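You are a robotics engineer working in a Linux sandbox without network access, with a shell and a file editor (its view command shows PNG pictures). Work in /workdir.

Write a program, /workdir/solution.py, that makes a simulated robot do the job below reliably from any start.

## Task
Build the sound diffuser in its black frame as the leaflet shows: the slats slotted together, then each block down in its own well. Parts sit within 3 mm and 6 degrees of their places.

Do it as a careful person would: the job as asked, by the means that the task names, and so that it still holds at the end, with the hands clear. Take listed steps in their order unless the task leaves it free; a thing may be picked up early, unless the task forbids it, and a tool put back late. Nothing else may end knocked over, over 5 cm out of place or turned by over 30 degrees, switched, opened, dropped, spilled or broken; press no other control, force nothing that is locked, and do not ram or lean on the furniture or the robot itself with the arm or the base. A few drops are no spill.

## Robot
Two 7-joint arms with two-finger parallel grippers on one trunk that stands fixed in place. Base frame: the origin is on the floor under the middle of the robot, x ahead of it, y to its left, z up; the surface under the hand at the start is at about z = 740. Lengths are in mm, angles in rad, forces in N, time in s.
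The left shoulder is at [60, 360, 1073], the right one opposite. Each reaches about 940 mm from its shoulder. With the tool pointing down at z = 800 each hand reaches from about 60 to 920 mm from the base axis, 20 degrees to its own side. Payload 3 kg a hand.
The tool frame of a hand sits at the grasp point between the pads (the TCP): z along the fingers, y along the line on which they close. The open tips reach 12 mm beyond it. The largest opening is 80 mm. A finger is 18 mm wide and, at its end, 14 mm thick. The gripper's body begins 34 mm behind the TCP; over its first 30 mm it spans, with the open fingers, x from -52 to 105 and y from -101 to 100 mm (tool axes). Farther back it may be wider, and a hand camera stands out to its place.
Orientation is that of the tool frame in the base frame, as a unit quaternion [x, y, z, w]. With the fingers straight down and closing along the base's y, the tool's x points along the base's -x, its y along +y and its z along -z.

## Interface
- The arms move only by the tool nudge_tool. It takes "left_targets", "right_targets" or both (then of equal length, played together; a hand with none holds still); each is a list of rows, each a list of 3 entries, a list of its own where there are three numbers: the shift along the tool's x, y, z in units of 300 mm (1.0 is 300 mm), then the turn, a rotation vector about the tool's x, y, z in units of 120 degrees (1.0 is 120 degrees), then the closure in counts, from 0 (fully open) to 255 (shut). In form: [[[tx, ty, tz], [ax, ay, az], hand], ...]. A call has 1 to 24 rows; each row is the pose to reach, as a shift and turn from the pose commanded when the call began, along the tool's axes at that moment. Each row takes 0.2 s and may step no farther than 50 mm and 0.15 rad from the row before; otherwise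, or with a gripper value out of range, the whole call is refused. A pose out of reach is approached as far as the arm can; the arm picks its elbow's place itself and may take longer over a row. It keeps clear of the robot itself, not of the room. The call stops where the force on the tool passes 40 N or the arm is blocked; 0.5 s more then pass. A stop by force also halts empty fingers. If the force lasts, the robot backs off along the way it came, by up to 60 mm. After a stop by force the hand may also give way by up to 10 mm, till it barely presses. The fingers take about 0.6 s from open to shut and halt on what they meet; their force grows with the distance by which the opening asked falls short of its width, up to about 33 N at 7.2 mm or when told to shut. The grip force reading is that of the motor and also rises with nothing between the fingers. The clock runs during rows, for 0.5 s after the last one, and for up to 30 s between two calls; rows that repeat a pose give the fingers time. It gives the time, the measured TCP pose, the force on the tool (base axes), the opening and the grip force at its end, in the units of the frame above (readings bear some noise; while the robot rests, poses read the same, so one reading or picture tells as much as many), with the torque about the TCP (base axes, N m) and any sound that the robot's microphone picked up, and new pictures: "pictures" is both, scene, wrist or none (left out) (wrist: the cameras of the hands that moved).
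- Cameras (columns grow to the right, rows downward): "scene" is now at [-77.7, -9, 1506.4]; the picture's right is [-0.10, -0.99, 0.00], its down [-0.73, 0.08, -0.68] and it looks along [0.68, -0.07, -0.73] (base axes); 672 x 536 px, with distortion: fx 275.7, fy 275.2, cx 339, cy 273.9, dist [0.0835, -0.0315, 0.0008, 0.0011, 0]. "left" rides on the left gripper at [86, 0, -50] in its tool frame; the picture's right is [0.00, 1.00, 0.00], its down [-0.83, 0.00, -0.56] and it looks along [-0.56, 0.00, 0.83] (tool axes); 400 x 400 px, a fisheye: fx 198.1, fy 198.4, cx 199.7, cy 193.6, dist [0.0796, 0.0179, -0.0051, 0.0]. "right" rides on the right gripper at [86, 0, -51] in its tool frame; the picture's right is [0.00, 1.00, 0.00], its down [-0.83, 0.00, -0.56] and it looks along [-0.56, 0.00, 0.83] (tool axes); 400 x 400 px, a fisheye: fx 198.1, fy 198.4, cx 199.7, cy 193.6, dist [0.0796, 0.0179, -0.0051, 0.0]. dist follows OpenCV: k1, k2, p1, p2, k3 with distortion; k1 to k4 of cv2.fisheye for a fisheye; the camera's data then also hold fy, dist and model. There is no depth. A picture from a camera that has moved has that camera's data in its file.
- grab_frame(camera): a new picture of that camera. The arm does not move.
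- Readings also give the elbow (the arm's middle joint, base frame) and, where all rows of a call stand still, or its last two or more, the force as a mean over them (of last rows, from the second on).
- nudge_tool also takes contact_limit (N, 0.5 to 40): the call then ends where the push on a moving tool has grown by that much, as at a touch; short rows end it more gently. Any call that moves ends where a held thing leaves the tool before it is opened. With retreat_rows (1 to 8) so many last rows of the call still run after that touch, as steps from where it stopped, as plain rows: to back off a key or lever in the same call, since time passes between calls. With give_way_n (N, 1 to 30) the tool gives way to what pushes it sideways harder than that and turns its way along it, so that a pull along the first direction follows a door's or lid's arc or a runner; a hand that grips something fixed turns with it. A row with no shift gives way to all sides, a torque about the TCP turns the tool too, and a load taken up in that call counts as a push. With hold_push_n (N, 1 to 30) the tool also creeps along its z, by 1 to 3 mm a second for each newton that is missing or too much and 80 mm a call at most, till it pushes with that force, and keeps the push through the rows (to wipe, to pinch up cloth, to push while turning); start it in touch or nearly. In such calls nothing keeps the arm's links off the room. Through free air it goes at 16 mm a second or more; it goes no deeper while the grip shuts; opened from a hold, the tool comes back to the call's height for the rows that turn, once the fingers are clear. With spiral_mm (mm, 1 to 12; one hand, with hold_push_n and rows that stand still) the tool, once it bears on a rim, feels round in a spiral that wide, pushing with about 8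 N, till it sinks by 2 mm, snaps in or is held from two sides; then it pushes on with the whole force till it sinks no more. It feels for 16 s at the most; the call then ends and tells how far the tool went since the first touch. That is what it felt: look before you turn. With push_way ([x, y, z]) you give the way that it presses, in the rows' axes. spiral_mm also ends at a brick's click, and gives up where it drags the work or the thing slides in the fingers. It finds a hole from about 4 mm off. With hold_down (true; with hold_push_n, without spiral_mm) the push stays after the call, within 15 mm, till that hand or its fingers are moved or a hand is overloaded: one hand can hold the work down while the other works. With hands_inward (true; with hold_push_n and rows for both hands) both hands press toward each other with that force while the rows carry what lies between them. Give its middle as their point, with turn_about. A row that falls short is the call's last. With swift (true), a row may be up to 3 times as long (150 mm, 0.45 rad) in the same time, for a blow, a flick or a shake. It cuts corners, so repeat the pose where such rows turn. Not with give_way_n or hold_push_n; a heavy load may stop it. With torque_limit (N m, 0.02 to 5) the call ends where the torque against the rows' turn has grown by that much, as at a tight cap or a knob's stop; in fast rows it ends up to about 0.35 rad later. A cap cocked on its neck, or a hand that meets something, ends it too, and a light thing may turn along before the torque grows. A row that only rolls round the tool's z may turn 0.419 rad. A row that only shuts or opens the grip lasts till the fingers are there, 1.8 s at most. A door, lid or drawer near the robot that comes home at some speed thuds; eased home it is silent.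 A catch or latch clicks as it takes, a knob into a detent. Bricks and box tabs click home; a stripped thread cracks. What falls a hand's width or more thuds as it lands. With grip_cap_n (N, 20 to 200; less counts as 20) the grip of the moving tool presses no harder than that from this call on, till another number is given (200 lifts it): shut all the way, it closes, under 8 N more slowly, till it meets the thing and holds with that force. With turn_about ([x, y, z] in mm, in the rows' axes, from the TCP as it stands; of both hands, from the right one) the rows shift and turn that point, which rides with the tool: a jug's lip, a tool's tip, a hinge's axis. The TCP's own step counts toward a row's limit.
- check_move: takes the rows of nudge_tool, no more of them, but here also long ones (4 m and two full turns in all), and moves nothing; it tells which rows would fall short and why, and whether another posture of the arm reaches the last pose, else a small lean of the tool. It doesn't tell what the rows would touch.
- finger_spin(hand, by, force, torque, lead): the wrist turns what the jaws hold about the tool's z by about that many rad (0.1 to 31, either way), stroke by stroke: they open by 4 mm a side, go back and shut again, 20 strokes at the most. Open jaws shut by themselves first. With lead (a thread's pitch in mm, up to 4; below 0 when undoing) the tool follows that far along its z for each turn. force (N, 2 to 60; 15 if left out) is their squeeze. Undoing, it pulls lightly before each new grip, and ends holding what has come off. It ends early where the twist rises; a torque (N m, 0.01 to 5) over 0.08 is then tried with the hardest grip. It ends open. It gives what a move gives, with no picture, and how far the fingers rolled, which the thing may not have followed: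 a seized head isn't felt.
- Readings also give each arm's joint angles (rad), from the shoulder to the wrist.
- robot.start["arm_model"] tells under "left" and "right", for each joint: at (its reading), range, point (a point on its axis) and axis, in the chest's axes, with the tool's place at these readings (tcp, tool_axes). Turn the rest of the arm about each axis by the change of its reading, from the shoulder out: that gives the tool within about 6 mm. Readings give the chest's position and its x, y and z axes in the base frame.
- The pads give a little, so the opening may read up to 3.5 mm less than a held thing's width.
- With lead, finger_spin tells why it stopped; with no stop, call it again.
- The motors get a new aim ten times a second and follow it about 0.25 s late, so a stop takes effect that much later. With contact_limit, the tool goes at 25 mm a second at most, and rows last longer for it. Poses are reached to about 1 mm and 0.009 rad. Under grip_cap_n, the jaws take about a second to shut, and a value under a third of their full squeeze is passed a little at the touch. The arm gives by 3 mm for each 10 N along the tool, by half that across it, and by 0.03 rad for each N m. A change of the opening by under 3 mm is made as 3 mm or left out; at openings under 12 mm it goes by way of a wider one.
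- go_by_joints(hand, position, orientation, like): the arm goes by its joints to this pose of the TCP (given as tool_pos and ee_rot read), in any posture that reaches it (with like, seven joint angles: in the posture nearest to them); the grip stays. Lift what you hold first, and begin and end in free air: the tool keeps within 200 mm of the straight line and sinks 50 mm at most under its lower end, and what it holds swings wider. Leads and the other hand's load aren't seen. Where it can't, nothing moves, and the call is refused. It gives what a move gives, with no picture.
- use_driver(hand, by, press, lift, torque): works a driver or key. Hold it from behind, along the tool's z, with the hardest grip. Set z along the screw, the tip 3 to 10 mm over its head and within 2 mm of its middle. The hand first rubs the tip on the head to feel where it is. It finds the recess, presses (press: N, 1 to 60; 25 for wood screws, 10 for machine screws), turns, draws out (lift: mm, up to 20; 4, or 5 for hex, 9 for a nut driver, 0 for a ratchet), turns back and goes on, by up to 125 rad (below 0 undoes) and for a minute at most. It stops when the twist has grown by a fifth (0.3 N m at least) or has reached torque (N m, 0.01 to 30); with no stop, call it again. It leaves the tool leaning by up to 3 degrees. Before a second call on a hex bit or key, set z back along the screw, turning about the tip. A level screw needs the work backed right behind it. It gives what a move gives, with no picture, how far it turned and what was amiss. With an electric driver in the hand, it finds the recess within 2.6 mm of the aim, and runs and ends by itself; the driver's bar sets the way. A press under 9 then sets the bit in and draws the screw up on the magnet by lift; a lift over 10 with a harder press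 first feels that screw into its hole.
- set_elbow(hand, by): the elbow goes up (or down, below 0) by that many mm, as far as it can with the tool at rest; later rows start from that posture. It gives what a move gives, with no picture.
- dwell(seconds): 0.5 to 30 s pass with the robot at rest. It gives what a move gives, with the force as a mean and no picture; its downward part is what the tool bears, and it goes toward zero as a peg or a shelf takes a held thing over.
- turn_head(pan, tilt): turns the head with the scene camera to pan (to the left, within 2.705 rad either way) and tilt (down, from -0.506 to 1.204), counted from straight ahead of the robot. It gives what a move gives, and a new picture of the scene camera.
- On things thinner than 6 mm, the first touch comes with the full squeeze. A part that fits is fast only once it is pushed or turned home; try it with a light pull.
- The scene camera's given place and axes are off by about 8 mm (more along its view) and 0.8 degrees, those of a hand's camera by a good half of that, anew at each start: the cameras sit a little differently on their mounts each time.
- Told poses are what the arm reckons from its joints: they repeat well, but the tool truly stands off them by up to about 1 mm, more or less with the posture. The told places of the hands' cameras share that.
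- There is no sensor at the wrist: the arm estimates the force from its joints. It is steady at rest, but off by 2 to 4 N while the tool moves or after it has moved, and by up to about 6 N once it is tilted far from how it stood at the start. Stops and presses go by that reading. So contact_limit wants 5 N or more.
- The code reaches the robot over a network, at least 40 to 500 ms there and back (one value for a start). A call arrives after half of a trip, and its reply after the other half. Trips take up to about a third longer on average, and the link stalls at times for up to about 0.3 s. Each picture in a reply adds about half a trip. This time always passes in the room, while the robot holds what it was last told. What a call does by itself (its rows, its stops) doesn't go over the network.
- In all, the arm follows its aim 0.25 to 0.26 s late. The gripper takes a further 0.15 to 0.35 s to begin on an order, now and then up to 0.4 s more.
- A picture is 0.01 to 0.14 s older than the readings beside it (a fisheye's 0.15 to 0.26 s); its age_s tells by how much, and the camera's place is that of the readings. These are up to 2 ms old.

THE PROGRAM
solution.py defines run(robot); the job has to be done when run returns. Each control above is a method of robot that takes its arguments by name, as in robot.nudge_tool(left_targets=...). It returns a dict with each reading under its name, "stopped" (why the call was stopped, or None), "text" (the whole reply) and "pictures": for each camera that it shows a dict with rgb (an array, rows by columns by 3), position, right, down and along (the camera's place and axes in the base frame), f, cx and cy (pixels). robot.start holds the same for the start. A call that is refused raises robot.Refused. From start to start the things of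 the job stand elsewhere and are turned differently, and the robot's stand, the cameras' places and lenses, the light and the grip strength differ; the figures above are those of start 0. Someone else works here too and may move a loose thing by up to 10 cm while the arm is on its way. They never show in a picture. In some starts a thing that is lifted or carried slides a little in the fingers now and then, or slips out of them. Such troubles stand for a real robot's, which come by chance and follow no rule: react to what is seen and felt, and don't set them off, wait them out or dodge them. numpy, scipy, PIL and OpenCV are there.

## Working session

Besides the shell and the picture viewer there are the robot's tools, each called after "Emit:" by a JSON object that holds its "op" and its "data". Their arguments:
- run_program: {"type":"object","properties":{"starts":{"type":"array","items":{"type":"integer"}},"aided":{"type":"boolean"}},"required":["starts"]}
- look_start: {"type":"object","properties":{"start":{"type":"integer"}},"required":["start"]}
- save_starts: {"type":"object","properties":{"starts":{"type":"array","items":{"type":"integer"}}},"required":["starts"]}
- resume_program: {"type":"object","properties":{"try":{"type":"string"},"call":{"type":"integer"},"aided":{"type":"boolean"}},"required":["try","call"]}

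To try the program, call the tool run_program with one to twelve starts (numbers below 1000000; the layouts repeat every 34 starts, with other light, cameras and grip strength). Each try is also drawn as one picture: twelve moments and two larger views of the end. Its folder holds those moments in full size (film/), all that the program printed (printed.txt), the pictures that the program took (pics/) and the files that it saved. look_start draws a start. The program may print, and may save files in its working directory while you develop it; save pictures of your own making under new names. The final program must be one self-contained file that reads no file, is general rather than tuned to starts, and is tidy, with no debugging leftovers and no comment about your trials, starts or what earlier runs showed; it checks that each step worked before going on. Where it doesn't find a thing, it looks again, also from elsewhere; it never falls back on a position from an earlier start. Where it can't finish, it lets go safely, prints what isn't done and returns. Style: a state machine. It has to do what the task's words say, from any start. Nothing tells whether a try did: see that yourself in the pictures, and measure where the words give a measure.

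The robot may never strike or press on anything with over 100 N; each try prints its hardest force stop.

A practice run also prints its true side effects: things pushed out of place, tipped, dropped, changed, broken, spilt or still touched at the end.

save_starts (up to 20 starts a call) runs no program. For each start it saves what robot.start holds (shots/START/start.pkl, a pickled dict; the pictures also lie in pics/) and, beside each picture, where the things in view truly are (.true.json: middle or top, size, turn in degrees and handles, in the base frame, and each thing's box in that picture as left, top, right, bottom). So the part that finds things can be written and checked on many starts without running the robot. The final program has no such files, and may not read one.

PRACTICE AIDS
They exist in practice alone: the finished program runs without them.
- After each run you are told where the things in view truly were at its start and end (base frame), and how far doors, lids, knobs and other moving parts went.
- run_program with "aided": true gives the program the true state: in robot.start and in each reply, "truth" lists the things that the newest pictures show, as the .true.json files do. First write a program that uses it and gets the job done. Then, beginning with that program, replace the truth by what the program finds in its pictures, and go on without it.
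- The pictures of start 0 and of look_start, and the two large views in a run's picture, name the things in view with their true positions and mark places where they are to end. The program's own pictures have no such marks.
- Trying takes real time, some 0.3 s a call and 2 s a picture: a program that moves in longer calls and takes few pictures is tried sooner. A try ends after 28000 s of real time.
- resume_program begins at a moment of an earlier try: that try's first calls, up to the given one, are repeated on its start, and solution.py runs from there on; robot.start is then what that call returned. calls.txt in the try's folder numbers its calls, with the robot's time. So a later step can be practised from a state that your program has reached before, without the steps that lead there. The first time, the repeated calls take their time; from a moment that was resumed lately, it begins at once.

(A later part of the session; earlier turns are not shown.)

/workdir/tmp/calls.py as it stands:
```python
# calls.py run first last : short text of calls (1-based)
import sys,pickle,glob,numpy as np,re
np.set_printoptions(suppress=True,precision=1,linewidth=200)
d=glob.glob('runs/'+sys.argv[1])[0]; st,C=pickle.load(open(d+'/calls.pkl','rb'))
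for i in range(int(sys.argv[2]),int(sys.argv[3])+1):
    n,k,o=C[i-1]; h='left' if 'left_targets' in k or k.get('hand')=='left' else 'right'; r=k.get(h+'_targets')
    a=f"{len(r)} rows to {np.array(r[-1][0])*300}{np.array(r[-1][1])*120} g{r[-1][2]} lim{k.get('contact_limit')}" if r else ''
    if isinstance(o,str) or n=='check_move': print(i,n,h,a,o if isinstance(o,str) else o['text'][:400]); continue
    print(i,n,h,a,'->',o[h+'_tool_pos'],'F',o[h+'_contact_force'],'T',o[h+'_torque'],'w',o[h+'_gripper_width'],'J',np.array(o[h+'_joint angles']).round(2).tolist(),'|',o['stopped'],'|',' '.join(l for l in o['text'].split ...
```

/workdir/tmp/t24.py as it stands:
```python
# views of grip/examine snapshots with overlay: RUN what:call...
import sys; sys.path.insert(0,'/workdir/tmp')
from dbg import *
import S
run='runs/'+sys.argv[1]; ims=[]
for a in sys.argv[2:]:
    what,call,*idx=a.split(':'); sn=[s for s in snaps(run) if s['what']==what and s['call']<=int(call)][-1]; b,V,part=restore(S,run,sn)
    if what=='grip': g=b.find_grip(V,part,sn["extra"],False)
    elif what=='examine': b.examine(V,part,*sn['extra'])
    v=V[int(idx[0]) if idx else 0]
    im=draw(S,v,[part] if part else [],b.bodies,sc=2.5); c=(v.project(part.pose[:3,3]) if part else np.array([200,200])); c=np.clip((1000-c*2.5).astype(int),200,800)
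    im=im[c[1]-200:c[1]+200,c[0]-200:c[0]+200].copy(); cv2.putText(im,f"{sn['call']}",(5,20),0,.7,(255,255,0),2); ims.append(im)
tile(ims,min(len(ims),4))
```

```bash
cd /workdir && (OMP_NUM_THREADS=1 timeout 1500 python3 tmp/t23.py 11 30 > tmp/o1.txt 2>&1 & OMP_NUM_THREADS=1 timeout 1500 python3 tmp/t16.py 11 20 > tmp/o2.txt 2>&1; wait) > /dev/null 2>&1 &
cd /workdir; sed -n '/#241 t.* PLAN/,/#245/p;/#307 t.* PLAN/,/#321/p' runs/027_start94/log.txt | cut -c1-200; python3 tmp/calls.py 027_start94 242 247 | cut -c1-330;  rm -f tmp/t.png; python3 tmp/t24.py 027_start94 examine:243 examine:265 examine:309 examine:319
```

```text
#241 t725 PLAN
   cpu 3
== left aside white block from [612.2   3.9 785.5][  1.1 -58.8  -1. ] to [441.8 -99.8 762.5][0. 0. 0.] grip [ 0.   0.  15.2][  0. -25. 180.] cost 3.0 open 58 slant 0
#242 t725 APPROACH
   examine white block 0.87 moved [-0.4 -0.2 -0. ][-0.5 -0.  -0.3]
#243 t734 GRASP
   touch 7 free short of end [-0.2 -0.3  0.6] F [1.0, 1.7, 0.5] T [-0.17, -0.13, -0.06]
!!! TROUBLE the fingers have missed the white block
   width 47.6
#246 t746 RECOVER
#250 t757 SURVEY
   joints left [-41.0, 357.9, 1383.9]
   frame 0.76 [661.2 -41.7 739. ][-0.  -0.1  0.2]
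   parts 
      brown block [839.3 334.4 794.2][-0.  -0.2 -0.8] 0.89 
      brown block [840.4 173.7 793.3][-0.1 -0.1 -0.5] 0.90 
      brown block [399.7  60.8 790.1][-0.1 -0.   0.3] 0.92 
      green block [ 756.5 -229.1  785.8][ 0.  -0.1 -1.2] 0.73 
      orange block [ 686.8 -227.8  776. ][ 0.  -0.1 -1.8] 0.79 
      orange block [ 756.1 -299.1  775.7][ 0.  -0.1 -0.3] 0.83 
      green block [ 825.  -299.9  786. ][0.1 0.  0.5] 0.81 
      green block [ 824.8 -369.7  784.9][-0.  -0.  -1.2] 0.83 
      orange block [ 686.2 -297.4  775.2][ 0.  -0.1 -2.2] 0.79 
      orange block [ 755.3 -368.5  775.2][ 0.  -0.1 -1.5] 0.84 
      white block [656.6 194.  767.4][-92.3  66.6  73.1] 0.89 
      missing {'white block': 1}
   cpu 12
#260 t787 LOOK_CLOSER
   guess white block [612.3   3.  785.1][178.9  58.6 179. ] 0.89 of 7
   judged 0.94 ['white block [612.1   3.1 785.2][178.5  58.6 178.7] 0.94'] missing {}
#263 t811 LOOK_CLOSER
#263 t811 PLAN
   cpu 4
== left aside white block from [612.1   3.1 785.2][  1.5 -58.6  -1.3] to [ 442.  -100.9  762.5][0. 0. 0.] grip [ 0.   0.  23.2][  0. -25. 180.] cost 3.5 open 58 slant 0
#264 t811 APPROACH
   examine white block 0.83 moved [-0.4 -0.5  0.9][ 0.5 -0.   0.3]
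#265 t821 GRASP
   touch 7 free short of end [ 0.6  0.  -0.6] F [0.0, 1.7, 0.3] T [-0.1, -0.15, -0.04]
!!! TROUBLE the fingers have missed the white block
   width 47.3
#268 t833 RECOVER
#272 t844 SURVEY
   joints left [-41.2, 358.9, 1383.9]
   frame 0.75 [661.  -42.4 739.2][-0.1  0.   0.3]
   parts 
      brown block [838.8 334.3 793.8][-0.  -0.2 -0.2] 0.88 
      brown block [839.9 173.4 793.1][-0.1 -0.2 -0.5] 0.88 
      brown block [399.8  60.8 790.2][-0.1  0.   0.3] 0.88 
      green block [ 756.7 -229.3  785.8][ 0.  -0.1 -0.8] 0.78 
      orange block [ 686.7 -228.3  775.9][ 0.  -0.1 -1.8] 0.79 
      orange block [ 756.  -299.3  775.6][ 0.  -0.1 -0.8] 0.85 
      green block [ 824.6 -300.2  785.9][0.1 0.  0.2] 0.86 
      green block [ 824.6 -370.   784.8][-0. -0. -1.] 0.83 
      orange block [ 685.7 -297.9  775.2][-0.  -0.1 -1.7] 0.86 
      orange block [ 755.3 -369.   775.3][ 0.  -0.2 -1.2] 0.86 
      white block [656.3 193.8 767.3][-92.3  66.6  73.1] 0.89 
      missing {'white block': 1}
   cpu 12
#282 t875 LOOK_CLOSER
   guess white block [612.    2.2 785.2][178.8  57.9 179.3] 0.89 of 9
   judged 0.95 ['white block [612.    2.  785.1][179.   57.9 179.5] 0.95'] missing {}
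#285 t898 LOOK_CLOSER
#285 t898 PLAN
   cpu 6
== left aside white block from [612.    2.  785.1][  1.  -57.9  -0.5] to [ 441.8 -101.6  762.5][0. 0. 0.] grip [ 6.  -0.  14.9][  0. -20. 180.] cost 4.6 open 58 slant 0
#286 t898 APPROACH
   examine white block 0.72 moved [ 0.5 -0.1 -0.3][-0.1  0.  -0.1]
#287 t910 GRASP
   touch 7 free short of end [ 0.2 -0.1  0.1] F [2.7, 1.2, 0.3] T [-0.03, -0.01, 0.02]
!!! TROUBLE the fingers have missed the white block
   width 47.2
#290 t922 RECOVER
#294 t933 SURVEY
   joints left [-40.8, 359.0, 1384.1]
   frame 0.77 [660.9 -42.5 739.6][0.1 0.  0.4]
   parts 
      brown block [838.9 334.3 794.4][-0.  -0.2 -0.9] 0.94 
      brown block [840.3 173.4 793.2][-0.2 -0.2 -0.5] 0.90 
      brown block [399.9  60.6 790.6][-0.1 -0.   0.4] 0.92 
      green block [ 757.  -230.   785.5][ 0.  -0.1 -1. ] 0.81 
      orange block [ 687.  -228.1  775.7][ 0.  -0.1 -1.6] 0.78 
      orange block [ 756.2 -300.1  775.5][ 0.  -0.1 -0.9] 0.84 
      green block [ 825.3 -300.9  785.8][0.1 0.  0.8] 0.82 
      green block [ 824.9 -370.6  784.9][-0.  -0.  -2.2] 0.77 
      orange block [ 686.2 -297.6  774.9][ 0.  -0.2 -1.9] 0.82 
      orange block [ 755.  -369.5  775.7][ 0.  -0.2 -0.8] 0.78 
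      white block [656.4 193.9 767.6][-92.3  66.6  73.2] 0.88 
      missing {'white block': 1}
   cpu 12
#304 t964 LOOK_CLOSER
   guess white block [612.1   2.2 785.9][177.2  58.  178. ] 0.85 of 6
   judged 0.91 ['white block [611.9   2.3 785.8][  2.7 -58.   -2. ] 0.91'] missing {}
#307 t988 LOOK_CLOSER
#307 t988 PLAN
#307 t988 PLAN
   cpu 6
   cpu 6
== left aside white block from [611.9   2.3 785.8][  2.7 -58.   -2. ] to [ 441.7 -101.7  762.5][0. 0. 0.] grip [ 6.  -0.  22.9][  0. -20. 180.] cost 4.9 open 58 slant 0
== left aside white block from [611.9   2.3 785.8][  2.7 -58.   -2. ] to [ 441.7 -101.7  762.5][0. 0. 0.] grip [ 6.  -0.  22.9][  0. -20. 180.] cost 4.9 open 58 slant 0
#308 t988 APPROACH
#308 t988 APPROACH
   examine white block 0.79 moved [ 0.5 -0.9 -0.4][0.1 0.  0.1]
   examine white block 0.79 moved [ 0.5 -0.9 -0.4][0.1 0.  0.1]
#309 t1001 GRASP
#309 t1001 GRASP
   touch 7 free short of end [ 0.2  0.2 -0.2] F [1.1, 1.4, 0.3] T [-0.17, 0.02, -0.06]
   touch 7 free short of end [ 0.2  0.2 -0.2] F [1.1, 1.4, 0.3] T [-0.17, 0.02, -0.06]
   width 37.8
   width 37.8
#312 t1008 CARRY
#312 t1008 CARRY
   grip 0.81 part moved in tool [-1.2  1.7 -0.9][-0.1  2.3  0. ]
   grip 0.81 part moved in tool [-1.2  1.7 -0.9][-0.1  2.3  0. ]
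#314 t1013 SET_DOWN
#314 t1013 SET_DOWN
   touch 8 free short of end [ 0.1  0.  -0.3] F [1.3, 0.5, -0.2] T [-0.14, 0.16, -0.21]
   touch 8 free short of end [ 0.1  0.  -0.3] F [1.3, 0.5, -0.2] T [-0.14, 0.16, -0.21]
   touch 6 free short of end [0.7 0.  1.2] F [1.0, 0.3, 2.3] T [0.08, 0.16, -0.07]
   touch 6 free short of end [0.7 0.  1.2] F [1.0, 0.3, 2.3] T [0.08, 0.16, -0.07]
#317 t1024 RELEASE
#317 t1024 RELEASE
#319 t1028 CHECK
#319 t1028 CHECK
   examine white block 0.31 moved [ 2.2 -0.1 -0.1][ 0.   0.  -0.2]
   examine white block 0.31 moved [ 2.2 -0.1 -0.1][ 0.   0.  -0.2]
!!! TROUBLE the white block is not where it was set down
!!! TROUBLE the white block is not where it was set down
#319 t1028 RECOVER
#319 t1028 RECOVER
   joints left [-41.1, 358.0, 1383.1]
   joints left [-41.1, 358.0, 1383.1]
#322 t1037 SURVEY
#322 t1037 SURVEY
   joints right [-24.0, -289.9, 1381.1]
   joints right [-24.0, -289.9, 1381.1]
   frame 0.76 [658.7 -40.8 741.4][0.1 0.  0.7]
   frame 0.76 [658.7 -40.8 741.4][0.1 0.  0.7]
   parts 
   parts 
      brown block [838.7 334.2 794.5][-0.  -0.3 -0.9] 0.89 
      brown block [838.7 334.2 794.5][-0.  -0.3 -0.9] 0.89 
      brown block [839.4 173.8 793.5][-0.2 -0.2 -0.6] 0.91 
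      brown block [839.4 173.8 793.5][-0.2 -0.2 -0.6] 0.91 
      brown block [397.9  64.6 790. ][-0.1 -0.   0.3] 0.71 
      brown block [397.9  64.6 790. ][-0.1 -0.   0.3] 0.71 
      green block [ 757.4 -228.7  784.9][ 0.  -0.1 -0.9] 0.84 
      green block [ 757.4 -228.7  784.9][ 0.  -0.1 -0.9] 0.84 
      orange block [ 687.  -227.7  775.4][ 0.  -0.2 -2. ] 0.80 
      orange block [ 687.  -227.7  775.4][ 0.  -0.2 -2. ] 0.80 
      orange block [ 756.3 -299.2  775.1][ 0.  -0.2 -0.6] 0.82 
      orange block [ 756.3 -299.2  775.1][ 0.  -0.2 -0.6] 0.82 
      green block [ 825.2 -300.1  785.6][ 0.2  0.  -0. ] 0.87 
      green block [ 825.2 -300.1  785.6][ 0.2  0.  -0. ] 0.87 
      green block [ 825.  -370.2  784.8][-0.  -0.  -1.5] 0.82 
      green block [ 825.  -370.2  784.8][-0.  -0.  -1.5] 0.82 
      orange block [ 686.2 -297.9  775. ][ 0.  -0.2 -2.2] 0.87 
      orange block [ 686.2 -297.9  775. ][ 0.  -0.2 -2.2] 0.87 
      orange block [ 755.3 -369.   775.5][ 0.  -0.2 -0.9] 0.82 
      orange block [ 755.3 -369.   775.5][ 0.  -0.2 -0.9] 0.82 
      white block [656.4 193.8 767.5][-92.3  66.6  73.8] 0.88 
      white block [656.4 193.8 767.5][-92.3  66.6  73.8] 0.88 
      white block [ 447.2 -100.3  761.8][-0.   0.   0.4] 0.81 
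      white block [ 447.2 -100.3  761.8][-0.   0.   0.4] 0.81 
      missing {}
      missing {}
#332 t1068 LOOK_CLOSER
#332 t1068 LOOK_CLOSER
#332 t1068 PLAN
#332 t1068 PLAN
== right white block, row 3, column 1 from [ 447.2 -100.3  761.8][-0.   0.   0.4] to [612.6  48.6 782. ][0.1 0.  0.7] grip [ 0.   0.  20.5][ 0. -0.  0.] cost 0.9 open 58 slant 0
== right white block, row 3, column 1 from [ 447.2 -100.3  761.8][-0.   0.   0.4] to [612.6  48.6 782. ][0.1 0.  0.7] grip [ 0.   0.  20.5][ 0. -0.  0.] cost 0.9 open 58 slant 0
#334 t1073 APPROACH
#334 t1073 APPROACH
   examine white block 0.86 moved [ 1.3  0.5 -0.6][-0.  -0.   0.1]
   examine white block 0.86 moved [ 1.3  0.5 -0.6][-0.  -0.   0.1]
#335 t1077 GRASP
#335 t1077 GRASP
   touch 7 free short of end [1.4 0.5 0.6] F [-1.0, 0.3, 2.7] T [0.0, -0.33, -0.01]
   touch 7 free short of end [1.4 0.5 0.6] F [-1.0, 0.3, 2.7] T [0.0, -0.33, -0.01]
   width 37.8
   width 37.8
#338 t1085 CARRY
#338 t1085 CARRY
   grip 0.75 part moved in tool [0.4 0.4 0.9][ 0.   0.3 -0. ]
   grip 0.75 part moved in tool [0.4 0.4 0.9][ 0.   0.3 -0. ]
   frame 0.83 [661.6 -41.5 739.5][ 0.  -0.1  0.8]
   frame 0.83 [661.6 -41.5 739.5][ 0.  -0.1  0.8]
#340 t1090 ALIGN
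#340 t1090 ALIGN
   touch 8 free short of end [1.  0.3 1. ] F [-2.1, -0.4, -0.2] T [0.12, -0.4, -0.04]
   touch 8 free short of end [1.  0.3 1. ] F [-2.1, -0.4, -0.2] T [0.12, -0.4, -0.04]
   grip 0.8 part moved in tool [ 0.4  0.2 -0.3][ 0.  0. -0.]
   grip 0.8 part moved in tool [ 0.4  0.2 -0.3][ 0.  0. -0.]
   frame 0.81 [661.5 -41.4 739.4][ 0.1 -0.1  0.8]
   frame 0.81 [661.5 -41.4 739.4][ 0.1 -0.1  0.8]
#343 t1097 INSERT
#343 t1097 INSERT
   touch 8 free short of end [0.7 0.3 1.4] F [-1.2, 0.4, 0.6] T [-0.16, -0.32, 0.02]
   touch 8 free short of end [0.7 0.3 1.4] F [-1.2, 0.4, 0.6] T [-0.16, -0.32, 0.02]
   touch 22 free short of end [1.  0.8 4.2] F [-1.1, -0.7, 6.6] T [-0.2, -0.08, 0.11]
   touch 22 free short of end [1.  0.8 4.2] F [-1.1, -0.7, 6.6] T [-0.2, -0.08, 0.11]
   end at [ 1.6  1.  -0.3][-0.  -0.  -0.2] tries 0
   end at [ 1.6  1.  -0.3][-0.  -0.  -0.2] tries 0
#347 t1104 RELEASE
#347 t1104 RELEASE
#349 t1108 CHECK
#349 t1108 CHECK
   frame 0.82 [661.4 -41.1 739.4][ 0.  -0.   0.8]
   frame 0.82 [661.4 -41.1 739.4][ 0.  -0.   0.8]
   examine white block 0.87 moved [ 0.7  0.9 -0.7][-0.  0.  0.]
   examine white block 0.87 moved [ 0.7  0.9 -0.7][-0.  0.  0.]
#349 t1108 PLAN
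#349 t1108 PLAN
   cpu 7
   cpu 7
== right aside white block from [656.4 193.8 767.5][  92.3  -66.6 -106.2] to [ 402.2 -100.3  762.5][0. 0. 0.] grip [ 6.  -0.  15.3][  0. -45. 180.] cost 13.7 open 64 slant 10
== right aside white block from [656.4 193.8 767.5][  92.3  -66.6 -106.2] to [ 402.2 -100.3  762.5][0. 0. 0.] grip [ 6.  -0.  15.3][  0. -45. 180.] cost 13.7 open 64 slant 10
#350 t1108 APPROACH
#350 t1108 APPROACH
   examine white block 0.8 moved [-0.3  0.5 -0.2][-0.8 -0.4  0. ]
   examine white block 0.8 moved [-0.3  0.5 -0.2][-0.8 -0.4  0. ]
#352 t1124 GRASP
#352 t1124 GRASP
   touch 7 free short of end [0.3 0.1 0. ] F [-0.7, -1.0, 3.0] T [0.16, 0.02, 0.25]
   touch 7 free short of end [0.3 0.1 0. ] F [-0.7, -1.0, 3.0] T [0.16, 0.02, 0.25]
   width 38.2
   width 38.2
#355 t1133 CARRY
#355 t1133 CARRY
   grip 0.74 part moved in tool [ 3.2 -0.7 -2.1][ 0.  -0.3 -0. ]
   grip 0.74 part moved in tool [ 3.2 -0.7 -2.1][ 0.  -0.3 -0. ]
#357 t1140 SET_DOWN
#357 t1140 SET_DOWN
   touch 8 free short of end [ 0.2  0.3 -0.1] F [-1.8, -1.4, -1.8] T [0.18, -0.24, -0.12]
   touch 8 free short of end [ 0.2  0.3 -0.1] F [-1.8, -1.4, -1.8] T [0.18, -0.24, -0.12]
   touch 6 STOP short of end [0.5 0.1 0.7] F [0.3, -0.8, 0.6] T [0.23, -0.22, 0.0]
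   touch 6 STOP short of end [0.5 0.1 0.7] F [0.3, -0.8, 0.6] T [0.23, -0.22, 0.0]
#360 t1151 RELEASE
#360 t1151 RELEASE
#362 t1155 CHECK
#362 t1155 CHECK
   examine white block 0.6 moved [ 1.9  0.2 -1.8][-0.   0.   0.5]
   examine white block 0.6 moved [ 1.9  0.2 -1.8][-0.   0.   0.5]
#362 t1155 PLAN
#362 t1155 PLAN
== right white block, row 3, column 3 from [ 404.1 -100.1  760.7][-0.   0.   0.5] to [616.4 -41.7 779.9][ 0.  -0.   0.8] grip [ 0.   0.  20.5][ 0. -0.  0.] cost 0.9 open 58 slant 0
== right white block, row 3, column 3 from [ 404.1 -100.1  760.7][-0.   0.   0.5] to [616.4 -41.7 779.9][ 0.  -0.   0.8] grip [ 0.   0.  20.5][ 0. -0.  0.] cost 0.9 open 58 slant 0
#363 t1155 APPROACH
#363 t1155 APPROACH
   examine white block 0.81 moved [ 1.9 -0.3 -0.4][-0.  -0.   0.4]
   examine white block 0.81 moved [ 1.9 -0.3 -0.4][-0.  -0.   0.4]
#365 t1164 GRASP
#365 t1164 GRASP
   touch 7 free short of end [ 0.4  0.2 -0.3] F [0.0, 0.0, -0.3] T [-0.03, -0.2, -0.16]
   touch 7 free short of end [ 0.4  0.2 -0.3] F [0.0, 0.0, -0.3] T [-0.03, -0.2, -0.16]
   width 37.8
   width 37.8
#368 t1173 CARRY
#368 t1173 CARRY
   grip 0.69 part moved in tool [-0.2  0.1 -0.9][ 0.  -1.5 -0. ]
   grip 0.69 part moved in tool [-0.2  0.1 -0.9][ 0.  -1.5 -0. ]
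   frame 0.82 [660.9 -41.3 739.9][ 0.1 -0.   0.8]
   frame 0.82 [660.9 -41.3 739.9][ 0.1 -0.   0.8]
#370 t1178 ALIGN
#370 t1178 ALIGN
   touch 8 free short of end [ 0.7  0.3 -0.2] F [-0.6, -1.1, 0.8] T [0.21, -0.25, 0.0]
   touch 8 free short of end [ 0.7  0.3 -0.2] F [-0.6, -1.1, 0.8] T [0.21, -0.25, 0.0]
   grip 0.82 part moved in tool [ 0.2  0.4 -0.2][-0.  0.  0.]
   grip 0.82 part moved in tool [ 0.2  0.4 -0.2][-0.  0.  0.]
   frame 0.77 [661.1 -40.9 739.6][ 0.  -0.1  0.9]
   frame 0.77 [661.1 -40.9 739.6][ 0.  -0.1  0.9]
#373 t1185 INSERT
#373 t1185 INSERT
   touch 8 free short of end [ 0.6 -0.3 -0.2] F [-0.7, -0.2, 0.9] T [-0.04, -0.31, -0.16]
   touch 8 free short of end [ 0.6 -0.3 -0.2] F [-0.7, -0.2, 0.9] T [-0.04, -0.31, -0.16]
   touch 22 free short of end [ 0.8 -0.2  4.1] F [-4.0, -1.2, 9.0] T [-0.06, -0.21, -0.25]
   touch 22 free short of end [ 0.8 -0.2  4.1] F [-4.0, -1.2, 9.0] T [-0.06, -0.21, -0.25]
   end at [ 1.  -0.1 -0.8][-0.  -0.2 -0.2] tries 0
   end at [ 1.  -0.1 -0.8][-0.  -0.2 -0.2] tries 0
#377 t1192 RELEASE
#377 t1192 RELEASE
#379 t1196 CHECK
#379 t1196 CHECK
   frame 0.79 [660.9 -41.3 739.5][ 0.  -0.   0.8]
   frame 0.79 [660.9 -41.3 739.5][ 0.  -0.   0.8]
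   examine white block 0.83 moved [-0.  -0.3 -1.4][-0.  -0.3  0.1]
   examine white block 0.83 moved [-0.  -0.3 -1.4][-0.  -0.3  0.1]
#379 t1196 PLAN
#379 t1196 PLAN
== right orange block, row 1, column 4 from [ 686.2 -297.9  775. ][ 0.  -0.2 -2.2] to [706.5 -85.7 790. ][ 0.  -0.   0.8] grip [ 0.   0.  30.5][ 0. -0.  0.] cost 0.9 open 58 slant 0
== right orange block, row 1, column 4 from [ 686.2 -297.9  775. ][ 0.  -0.2 -2.2] to [706.5 -85.7 790. ][ 0.  -0.   0.8] grip [ 0.   0.  30.5][ 0. -0.  0.] cost 0.9 open 58 slant 0
#380 t1196 APPROACH
#380 t1196 APPROACH
   examine orange block 0.91 moved [ 1.  -0.2 -0.3][ 0.  -0.   1.6]
   examine orange block 0.91 moved [ 1.  -0.2 -0.3][ 0.  -0.   1.6]
#381 t1201 GRASP
#381 t1201 GRASP
   touch 7 free short of end [ 0.  -0.1 -0.3] F [-0.9, 1.2, 0.4] T [-0.07, -0.24, 0.03]
   touch 7 free short of end [ 0.  -0.1 -0.3] F [-0.9, 1.2, 0.4] T [-0.07, -0.24, 0.03]
< truncated lines 300-536 >
...  -1.5] to [ 707.9 -131.5  800.6][-0.1 -0.1  0.9] grip [ 0.   0.  32.5][ 0. -0. 90.] cost 0.7 open 58 slant 0
== right green block, row 1, column 5 from [ 825.  -370.2  784.8][-0.  -0.  -1.5] to [ 707.9 -131.5  800.6][-0.1 -0.1  0.9] grip [ 0.   0.  32.5][ 0. -0. 90.] cost 0.7 open 58 slant 0
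#471 t1401 APPROACH
#471 t1401 APPROACH
   examine green block 0.83 moved [-0.4 -0.2 -0.4][ 0.  -0.   0.9]
   examine green block 0.83 moved [-0.4 -0.2 -0.4][ 0.  -0.   0.9]
#472 t1406 GRASP
#472 t1406 GRASP
   touch 7 free short of end [-0.1  0.2  1.3] F [0.6, 0.8, 1.4] T [-0.01, -0.18, 0.0]
   touch 7 free short of end [-0.1  0.2  1.3] F [0.6, 0.8, 1.4] T [-0.01, -0.18, 0.0]
   width 38.1
   width 38.1
#475 t1413 CARRY
#475 t1413 CARRY
   grip 0.87 part moved in tool [ 0.5  0.4 -0.5][ 0.1 -0.6  0. ]
   grip 0.87 part moved in tool [ 0.5  0.4 -0.5][ 0.1 -0.6  0. ]
   frame 0.84 [660.2 -42.1 739.3][ 0.1 -0.   0.9]
   frame 0.84 [660.2 -42.1 739.3][ 0.1 -0.   0.9]
#477 t1418 ALIGN
#477 t1418 ALIGN
   touch 8 free short of end [ 0.1 -0.5  0.7] F [-1.5, -1.9, 0.8] T [0.28, -0.51, 0.11]
   touch 8 free short of end [ 0.1 -0.5  0.7] F [-1.5, -1.9, 0.8] T [0.28, -0.51, 0.11]
   grip 0.85 part moved in tool [-0.1 -0.1  0.3][ 0. -0. -0.]
   grip 0.85 part moved in tool [-0.1 -0.1  0.3][ 0. -0. -0.]
   frame 0.81 [660.1 -41.5 739.3][ 0.2 -0.   0.7]
   frame 0.81 [660.1 -41.5 739.3][ 0.2 -0.   0.7]
#480 t1425 INSERT
#480 t1425 INSERT
   touch 8 free short of end [-0.1  0.1 -0.2] F [0.1, -0.9, 1.2] T [0.22, -0.22, -0.09]
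   touch 8 free short of end [-0.1  0.1 -0.2] F [0.1, -0.9, 1.2] T [0.22, -0.22, -0.09]
   touch 22 free short of end [ 0.4 -0.1  4.7] F [-2.2, -1.0, 8.7] T [0.09, -0.2, -0.1]
   touch 22 free short of end [ 0.4 -0.1  4.7] F [-2.2, -1.0, 8.7] T [0.09, -0.2, -0.1]
   end at [ 0.5 -0.2 -0.2][-0.1  0.1  0.3] tries 0
   end at [ 0.5 -0.2 -0.2][-0.1  0.1  0.3] tries 0
#484 t1433 RELEASE
#484 t1433 RELEASE
#486 t1436 CHECK
#486 t1436 CHECK
   frame 0.81 [659.9 -41.7 739.3][0.2 0.1 0.8]
   frame 0.81 [659.9 -41.7 739.3][0.2 0.1 0.8]
   examine green block 0.83 moved [ 0.5 -0.5 -0.4][-0.3  0.1  0. ]
   examine green block 0.83 moved [ 0.5 -0.5 -0.4][-0.3  0.1  0. ]
#486 t1436 PLAN
#486 t1436 PLAN
== right green block, row 2, column 4 from [ 825.2 -300.1  785.6][ 0.2  0.  -0. ] to [660.7 -86.9 799.7][0.2 0.1 0.8] grip [ 0.   0.  32.5][ 0. -0.  0.] cost 0.9 open 58 slant 0
== right green block, row 2, column 4 from [ 825.2 -300.1  785.6][ 0.2  0.  -0. ] to [660.7 -86.9 799.7][0.2 0.1 0.8] grip [ 0.   0.  32.5][ 0. -0.  0.] cost 0.9 open 58 slant 0
#487 t1436 APPROACH
#487 t1436 APPROACH
   examine green block 0.92 moved [ 1.4 -1.  -1. ][-0.1 -0.1 -0.5]
   examine green block 0.92 moved [ 1.4 -1.  -1. ][-0.1 -0.1 -0.5]
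#488 t1441 GRASP
#488 t1441 GRASP
   touch 7 free short of end [-0.1 -0.3  0.2] F [0.3, -0.9, -0.1] T [0.23, -0.22, -0.06]
   touch 7 free short of end [-0.1 -0.3  0.2] F [0.3, -0.9, -0.1] T [0.23, -0.22, -0.06]
   width 38.1
   width 38.1
#491 t1448 CARRY
#491 t1448 CARRY
   grip 0.84 part moved in tool [-0.7  0.4 -0. ][-0.1  0.5  0. ]
   grip 0.84 part moved in tool [-0.7  0.4 -0. ][-0.1  0.5  0. ]
   frame 0.8 [660.2 -41.6 739.4][ 0.  -0.   0.9]
   frame 0.8 [660.2 -41.6 739.4][ 0.  -0.   0.9]
#493 t1453 ALIGN
#493 t1453 ALIGN
   touch 8 free short of end [ 0.5 -0.5 -0.1] F [0.0, 0.0, -0.3] T [0.05, 0.0, -0.02]
   touch 8 free short of end [ 0.5 -0.5 -0.1] F [0.0, 0.0, -0.3] T [0.05, 0.0, -0.02]
   grip 0.87 part moved in tool [-0.1 -0.  -0.2][ 0.1  0.  -0. ]
   grip 0.87 part moved in tool [-0.1 -0.  -0.2][ 0.1  0.  -0. ]
   frame 0.76 [660.6 -41.4 739.4][ 0.  -0.1  1. ]
   frame 0.76 [660.6 -41.4 739.4][ 0.  -0.1  1. ]
#496 t1460 INSERT
#496 t1460 INSERT
   touch 8 free short of end [0.3 0.2 0.6] F [0.9, -0.4, 0.9] T [-0.07, -0.15, -0.06]
   touch 8 free short of end [0.3 0.2 0.6] F [0.9, -0.4, 0.9] T [-0.07, -0.15, -0.06]
   touch 22 free short of end [ 1.  -0.1  4.3] F [-2.8, 0.0, 8.1] T [-0.18, -0.14, 0.1]
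   touch 22 free short of end [ 1.  -0.1  4.3] F [-2.8, 0.0, 8.1] T [-0.18, -0.14, 0.1]
   end at [ 1.   0.  -0.7][ 0.2  0.1 -0.1] tries 0
   end at [ 1.   0.  -0.7][ 0.2  0.1 -0.1] tries 0
#500 t1468 RELEASE
#500 t1468 RELEASE
#502 t1471 CHECK
#502 t1471 CHECK
   frame 0.79 [660.5 -41.2 739.1][ 0.1 -0.1  1. ]
   frame 0.79 [660.5 -41.2 739.1][ 0.1 -0.1  1. ]
   examine green block 0.85 moved [ 0.5  0.3 -0.9][ 0.1 -0.1  0. ]
   examine green block 0.85 moved [ 0.5  0.3 -0.9][ 0.1 -0.1  0. ]
#502 t1471 PLAN
#502 t1471 PLAN
   joints right [-23.9, -290.8, 1381.1]
   joints right [-23.9, -290.8, 1381.1]
== left brown block, row 1, column 3 from [397.9  64.6 790. ][-0.1 -0.   0.3] to [705.4 -40.5 809.6][ 0.1 -0.1  1. ] grip [ 0.   0.  42.5][ 0. -0.  0.] cost 0.4 open 58 slant 0
== left brown block, row 1, column 3 from [397.9  64.6 790. ][-0.1 -0.   0.3] to [705.4 -40.5 809.6][ 0.1 -0.1  1. ] grip [ 0.   0.  42.5][ 0. -0.  0.] cost 0.4 open 58 slant 0
#505 t1478 APPROACH
#505 t1478 APPROACH
   examine brown block 0.93 moved [ 2.2 -3.1 -0.1][-0.1 -0.  -0.5]
   examine brown block 0.93 moved [ 2.2 -3.1 -0.1][-0.1 -0.  -0.5]
#506 t1482 GRASP
#506 t1482 GRASP
   touch 7 free short of end [-1.4 -0.4  0.5] F [1.9, 0.3, -0.5] T [-0.02, 0.24, -0.08]
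   touch 7 free short of end [-1.4 -0.4  0.5] F [1.9, 0.3, -0.5] T [-0.02, 0.24, -0.08]
   width 38.2
   width 38.2
#509 t1489 CARRY
#509 t1489 CARRY
   grip 0.89 part moved in tool [-1.6 -0.2 -0.3][-0.4 -0.8  0. ]
   grip 0.89 part moved in tool [-1.6 -0.2 -0.3][-0.4 -0.8  0. ]
   frame 0.81 [661.2 -42.9 739.3][-0.   0.1  0.4]
   frame 0.81 [661.2 -42.9 739.3][-0.   0.1  0.4]
#511 t1494 ALIGN
#511 t1494 ALIGN
   touch 8 free short of end [ 0.1 -0.1  0.5] F [0.6, -0.3, -1.6] T [0.03, 0.06, -0.05]
   touch 8 free short of end [ 0.1 -0.1  0.5] F [0.6, -0.3, -1.6] T [0.03, 0.06, -0.05]
   grip 0.9 part moved in tool [ 0.2 -0.3  0.3][-0.1  0.1  0. ]
   grip 0.9 part moved in tool [ 0.2 -0.3  0.3][-0.1  0.1  0. ]
   frame 0.75 [661.2 -42.5 738.7][-0.   0.1  0.5]
   frame 0.75 [661.2 -42.5 738.7][-0.   0.1  0.5]
#514 t1501 INSERT
#514 t1501 INSERT
   touch 8 free short of end [0.1 0.2 0.5] F [0.7, 0.6, -0.8] T [-0.06, 0.0, -0.1]
   touch 8 free short of end [0.1 0.2 0.5] F [0.7, 0.6, -0.8] T [-0.06, 0.0, -0.1]
   touch 22 free short of end [0.3 0.2 4.2] F [-0.4, 2.3, 6.5] T [-0.05, 0.22, -0.11]
   touch 22 free short of end [0.3 0.2 4.2] F [-0.4, 2.3, 6.5] T [-0.05, 0.22, -0.11]
   end at [ 0.4  0.1 -0.7][-0.  -0.1  0.1] tries 0
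   end at [ 0.4  0.1 -0.7][-0.  -0.1  0.1] tries 0
#518 t1508 RELEASE
#518 t1508 RELEASE
#520 t1512 CHECK
#520 t1512 CHECK
   frame 0.76 [661.1 -42.6 738.9][-0.   0.2  0.5]
   frame 0.76 [661.1 -42.6 738.9][-0.   0.2  0.5]
   examine brown block 0.85 moved [-0.2  0.1 -0.8][ 0.1 -0.3  0.1]
   examine brown block 0.85 moved [-0.2  0.1 -0.8][ 0.1 -0.3  0.1]
#520 t1512 PLAN
#520 t1512 PLAN
== left brown block, row 2, column 2 from [838.7 334.2 794.5][-0.  -0.3 -0.9] to [660.8   2.5 809.3][-0.   0.2  0.5] grip [ 0.   0.  43.2][ 0. -5.  0.] cost 1.1 open 58 slant 0
== left brown block, row 2, column 2 from [838.7 334.2 794.5][-0.  -0.3 -0.9] to [660.8   2.5 809.3][-0.   0.2  0.5] grip [ 0.   0.  43.2][ 0. -5.  0.] cost 1.1 open 58 slant 0
#521 t1512 APPROACH
#521 t1512 APPROACH
   examine brown block 0.93 moved [ 1.  -0.1 -0.5][-0.  0.  1.]
   examine brown block 0.93 moved [ 1.  -0.1 -0.5][-0.  0.  1.]
#522 t1517 GRASP
#522 t1517 GRASP
   touch 7 free short of end [ 0.5 -0.9  0.1] F [0.9, 0.2, -0.3] T [-0.03, -0.02, -0.02]
   touch 7 free short of end [ 0.5 -0.9  0.1] F [0.9, 0.2, -0.3] T [-0.03, -0.02, -0.02]
   width 38.2
   width 38.2
#525 t1524 CARRY
#525 t1524 CARRY
   grip 0.87 part moved in tool [ 0.2 -0.1 -0.9][-0.1 -0.2  0. ]
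   grip 0.87 part moved in tool [ 0.2 -0.1 -0.9][-0.1 -0.2  0. ]
   frame 0.78 [661.5 -42.7 738.9][-0.   0.   0.4]
   frame 0.78 [661.5 -42.7 738.9][-0.   0.   0.4]
#527 t1530 ALIGN
#527 t1530 ALIGN
   touch 8 free short of end [0.  0.1 0.5] F [0.7, -0.6, -2.5] T [0.01, -0.1, -0.11]
   touch 8 free short of end [0.  0.1 0.5] F [0.7, -0.6, -2.5] T [0.01, -0.1, -0.11]
   grip 0.88 part moved in tool [ 0.1 -0.1 -0.3][-0.1 -0.1  0. ]
   grip 0.88 part moved in tool [ 0.1 -0.1 -0.3][-0.1 -0.1  0. ]
   frame 0.74 [661.7 -42.7 739. ][-0.1  0.1  0.4]
   frame 0.74 [661.7 -42.7 739. ][-0.1  0.1  0.4]
#530 t1537 INSERT
#530 t1537 INSERT
   touch 8 free short of end [-0.1 -0.   0.4] F [0.8, -0.5, -2.7] T [-0.02, 0.02, -0.08]
   touch 8 free short of end [-0.1 -0.   0.4] F [0.8, -0.5, -2.7] T [-0.02, 0.02, -0.08]
   touch 22 free short of end [ 0.5 -0.1  4.5] F [-2.1, 2.1, 5.8] T [-0.03, 0.1, -0.09]
   touch 22 free short of end [ 0.5 -0.1  4.5] F [-2.1, 2.1, 5.8] T [-0.03, 0.1, -0.09]
   end at [ 0.9 -0.2 -0.3][ 0.1 -0.3  0.3] tries 0
   end at [ 0.9 -0.2 -0.3][ 0.1 -0.3  0.3] tries 0
#534 t1545 RELEASE
#534 t1545 RELEASE
#536 t1548 CHECK
#536 t1548 CHECK
   frame 0.78 [661.4 -43.1 738.6][-0.   0.   0.4]
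   frame 0.78 [661.4 -43.1 738.6][-0.   0.   0.4]
   examine brown block 0.9 moved [ 0.   0.1 -0.2][ 0.2 -0.1 -0. ]
   examine brown block 0.9 moved [ 0.   0.1 -0.2][ 0.2 -0.1 -0. ]
#536 t1548 PLAN
#536 t1548 PLAN
== left brown block, row 3, column 4 from [839.4 173.8 793.5][-0.2 -0.2 -0.6] to [616.8 -88.4 809.1][-0.   0.   0.4] grip [ 0.   0.  44.4][  0. -15.   0.] cost 2.1 open 58 slant 0
== left brown block, row 3, column 4 from [839.4 173.8 793.5][-0.2 -0.2 -0.6] to [616.8 -88.4 809.1][-0.   0.   0.4] grip [ 0.   0.  44.4][  0. -15.   0.] cost 2.1 open 58 slant 0
#537 t1548 APPROACH
#537 t1548 APPROACH
   examine brown block 0.93 moved [0.3 0.1 0.8][-0.  -0.   0.4]
   examine brown block 0.93 moved [0.3 0.1 0.8][-0.  -0.   0.4]
#538 t1553 GRASP
#538 t1553 GRASP
   touch 7 free short of end [ 0.1 -0.   1. ] F [1.2, -1.3, -1.1] T [0.09, -0.08, 0.05]
   touch 7 free short of end [ 0.1 -0.   1. ] F [1.2, -1.3, -1.1] T [0.09, -0.08, 0.05]
   width 38.2
   width 38.2
#541 t1559 CARRY
#541 t1559 CARRY
   grip 0.81 part moved in tool [ 1.1 -0.4 -0.3][-0.1 -0.7  0. ]
   grip 0.81 part moved in tool [ 1.1 -0.4 -0.3][-0.1 -0.7  0. ]
   frame 0.82 [661.9 -43.3 738.7][-0.1 -0.1  0.4]
   frame 0.82 [661.9 -43.3 738.7][-0.1 -0.1  0.4]
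#543 t1564 ALIGN
#543 t1564 ALIGN
   touch 8 free short of end [-0.2  0.   0.4] F [0.5, -0.1, -1.6] T [-0.07, -0.12, 0.06]
   touch 8 free short of end [-0.2  0.   0.4] F [0.5, -0.1, -1.6] T [-0.07, -0.12, 0.06]
   grip 0.9 part moved in tool [-0.2 -0.2  0.1][-0.1 -0.1  0. ]
   grip 0.9 part moved in tool [-0.2 -0.2  0.1][-0.1 -0.1  0. ]
   frame 0.73 [662.  -42.8 738.7][-0.  -0.1  0.4]
   frame 0.73 [662.  -42.8 738.7][-0.  -0.1  0.4]
#546 t1572 INSERT
#546 t1572 INSERT
   touch 8 free short of end [ 0.4 -0.2 -0.1] F [0.5, -0.3, -2.2] T [-0.05, -0.08, -0.07]
   touch 8 free short of end [ 0.4 -0.2 -0.1] F [0.5, -0.3, -2.2] T [-0.05, -0.08, -0.07]
   touch 22 free short of end [-0.  -0.3  5. ] F [-0.7, 1.9, 6.7] T [0.11, 0.16, -0.02]
   touch 22 free short of end [-0.  -0.3  5. ] F [-0.7, 1.9, 6.7] T [0.11, 0.16, -0.02]
   end at [ 0.3 -0.4  0. ][ 0.1 -0.3 -0.2] tries 0
   end at [ 0.3 -0.4  0. ][ 0.1 -0.3 -0.2] tries 0
#550 t1579 RELEASE
#550 t1579 RELEASE
#552 t1583 CHECK
#552 t1583 CHECK
   frame 0.74 [662.2 -42.7 738.6][-0.  -0.2  0.4]
   frame 0.74 [662.2 -42.7 738.6][-0.  -0.2  0.4]
   examine brown block 0.75 moved [-0.3 -0.1  0.1][-0.1 -0.1  0.2]
   examine brown block 0.75 moved [-0.3 -0.1  0.1][-0.1 -0.1  0.2]
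#552 t1583 PLAN
#552 t1583 PLAN
#552 t1583 INSPECT
#552 t1583 INSPECT
   frame 0.74 [660.9 -42.  738.7][-0.  -0.1  0.9]
   frame 0.74 [660.9 -42.  738.7][-0.  -0.1  0.9]
   examine white block 0.76 moved [-0.   0.2 -0.3][-0. -0. -0.]
   examine white block 0.76 moved [-0.   0.2 -0.3][-0. -0. -0.]
   examine white block 0.91 moved [-0.2 -0.5 -0. ][ 0.1 -0.  -0.1]
   examine white block 0.91 moved [-0.2 -0.5 -0. ][ 0.1 -0.  -0.1]
   examine white block 0.73 moved [ 0.6  0.7 -0.4][-0.1 -0.   0.1]
   examine white block 0.73 moved [ 0.6  0.7 -0.4][-0.1 -0.   0.1]
   examine white block 0.82 moved [ 0.   0.1 -0.5][ 0.1 -0.3 -0. ]
   examine white block 0.82 moved [ 0.   0.1 -0.5][ 0.1 -0.3 -0. ]
   examine orange block 0.67 moved [-0.4  0.2 -1. ][-0.   0.   0.1]
   examine orange block 0.67 moved [-0.4  0.2 -1. ][-0.   0.   0.1]
   examine orange block 0.79 moved [ 0.2  0.5 -0.2][-0.1  0.  -0. ]
   examine orange block 0.79 moved [ 0.2  0.5 -0.2][-0.1  0.  -0. ]
   examine orange block 0.81 moved [ 0.   0.9 -1.1][-0.2 -0.  -0. ]
   examine orange block 0.81 moved [ 0.   0.9 -1.1][-0.2 -0.  -0. ]
   examine orange block 0.69 moved [ 0.2 -0.1 -0.3][ 0.1 -0.3 -0.1]
   examine orange block 0.69 moved [ 0.2 -0.1 -0.3][ 0.1 -0.3 -0.1]
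   examine green block 0.8 moved [ 1.3  1.3 -1.2][-0.3  0.3  0.1]
   examine green block 0.8 moved [ 1.3  1.3 -1.2][-0.3  0.3  0.1]
   examine green block 0.8 moved [ 0.4 -0.5 -0.7][ 0.2  0.3 -0.1]
   examine green block 0.8 moved [ 0.4 -0.5 -0.7][ 0.2  0.3 -0.1]
   examine green block 0.88 moved [-0.2  0.  -0.1][-0.1  0.   0.1]
   examine green block 0.88 moved [-0.2  0.  -0.1][-0.1  0.   0.1]
   examine brown block 0.73 moved [-0.3  0.3 -1.3][-0.2  0.1 -0.2]
   examine brown block 0.73 moved [-0.3  0.3 -1.3][-0.2  0.1 -0.2]
   examine brown block 0.8 moved [ 0.5 -0.  -1.3][-0.3  0.3 -0.1]
   examine brown block 0.8 moved [ 0.5 -0.  -1.3][-0.3  0.3 -0.1]
   examine brown block 0.66 moved [-0.  -0.2 -0.5][-0.2 -0.3 -0.1]
   examine brown block 0.66 moved [-0.  -0.2 -0.5][-0.2 -0.3 -0.1]
#557 t1599 FINISH
#557 t1599 FINISH
   joints right [-24.0, -289.9, 1381.0]
   joints right [-24.0, -289.9, 1381.0]
242 check_move left 7 rows to [ -93.6 -183.1  128.3][ 5.4 -5.4 89.9] g0 limNone every row is in reach
243 nudge_tool left 20 rows to [ 10.  -12.9  25.5][-26.1  26.9  87.4] g70 limNone -> [598.7, 3.7, 885.0] F [1.9, 0.9, 0.6] T [0.07, -0.01, 0.12] w 57.5 J [0.21, 0.49, 0.39, 2.04, -1.37, 0.47, -1.42] | None | left joints allow a turn about the tool's z of: [2.094, -3.491]
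244 nudge_tool left 1 rows to [-0.1  0.3  0.1][-0.3  0.   0.5] g70 limNone -> [598.6, 3.4, 885.0] F [1.9, 0.5, 0.3] T [0.04, 0.04, 0.08] w 57.5 J [0.2, 0.49, 0.39, 2.04, -1.38, 0.46, -1.43] | None | left joints allow a turn about the tool's z of: [2.094, -3.491]
245 nudge_tool left 4 rows to [-50.9   0.6  76.1][0. 0. 0.] g70 lim7 -> [598.8, 3.5, 793.5] F [1.0, 1.7, 0.5] T [-0.17, -0.13, -0.06] w 57.5 J [0.26, 0.7, 0.32, 1.93, -1.64, 0.45, -1.19] | None | left joints allow a turn about the tool's z of: [2.443, -3.316]
246 nudge_tool left 2 rows to [0. 0. 0.][0. 0. 0.] g255 limNone -> [598.7, 3.6, 793.9] F [2.8, 3.4, 0.6] T [-0.13, -0.18, 0.03] w 47.6 J [0.26, 0.7, 0.32, 1.94, -1.63, 0.45, -1.19] | None | left joints allow a turn about the tool's z of: [2.443, -3.316]
247 nudge_tool left 2 rows to [0. 0. 0.][0. 0. 0.] g70 limNone -> [598.7, 2.8, 793.8] F [0.8, 1.2, 0.0] T [-0.13, -0.16, -0.03] w 57.6 J [0.26, 0.7, 0.32, 1.93, -1.63, 0.46, -1.19] | None | left joints allow a turn about the tool's z of: [2.443, -3.316]
```

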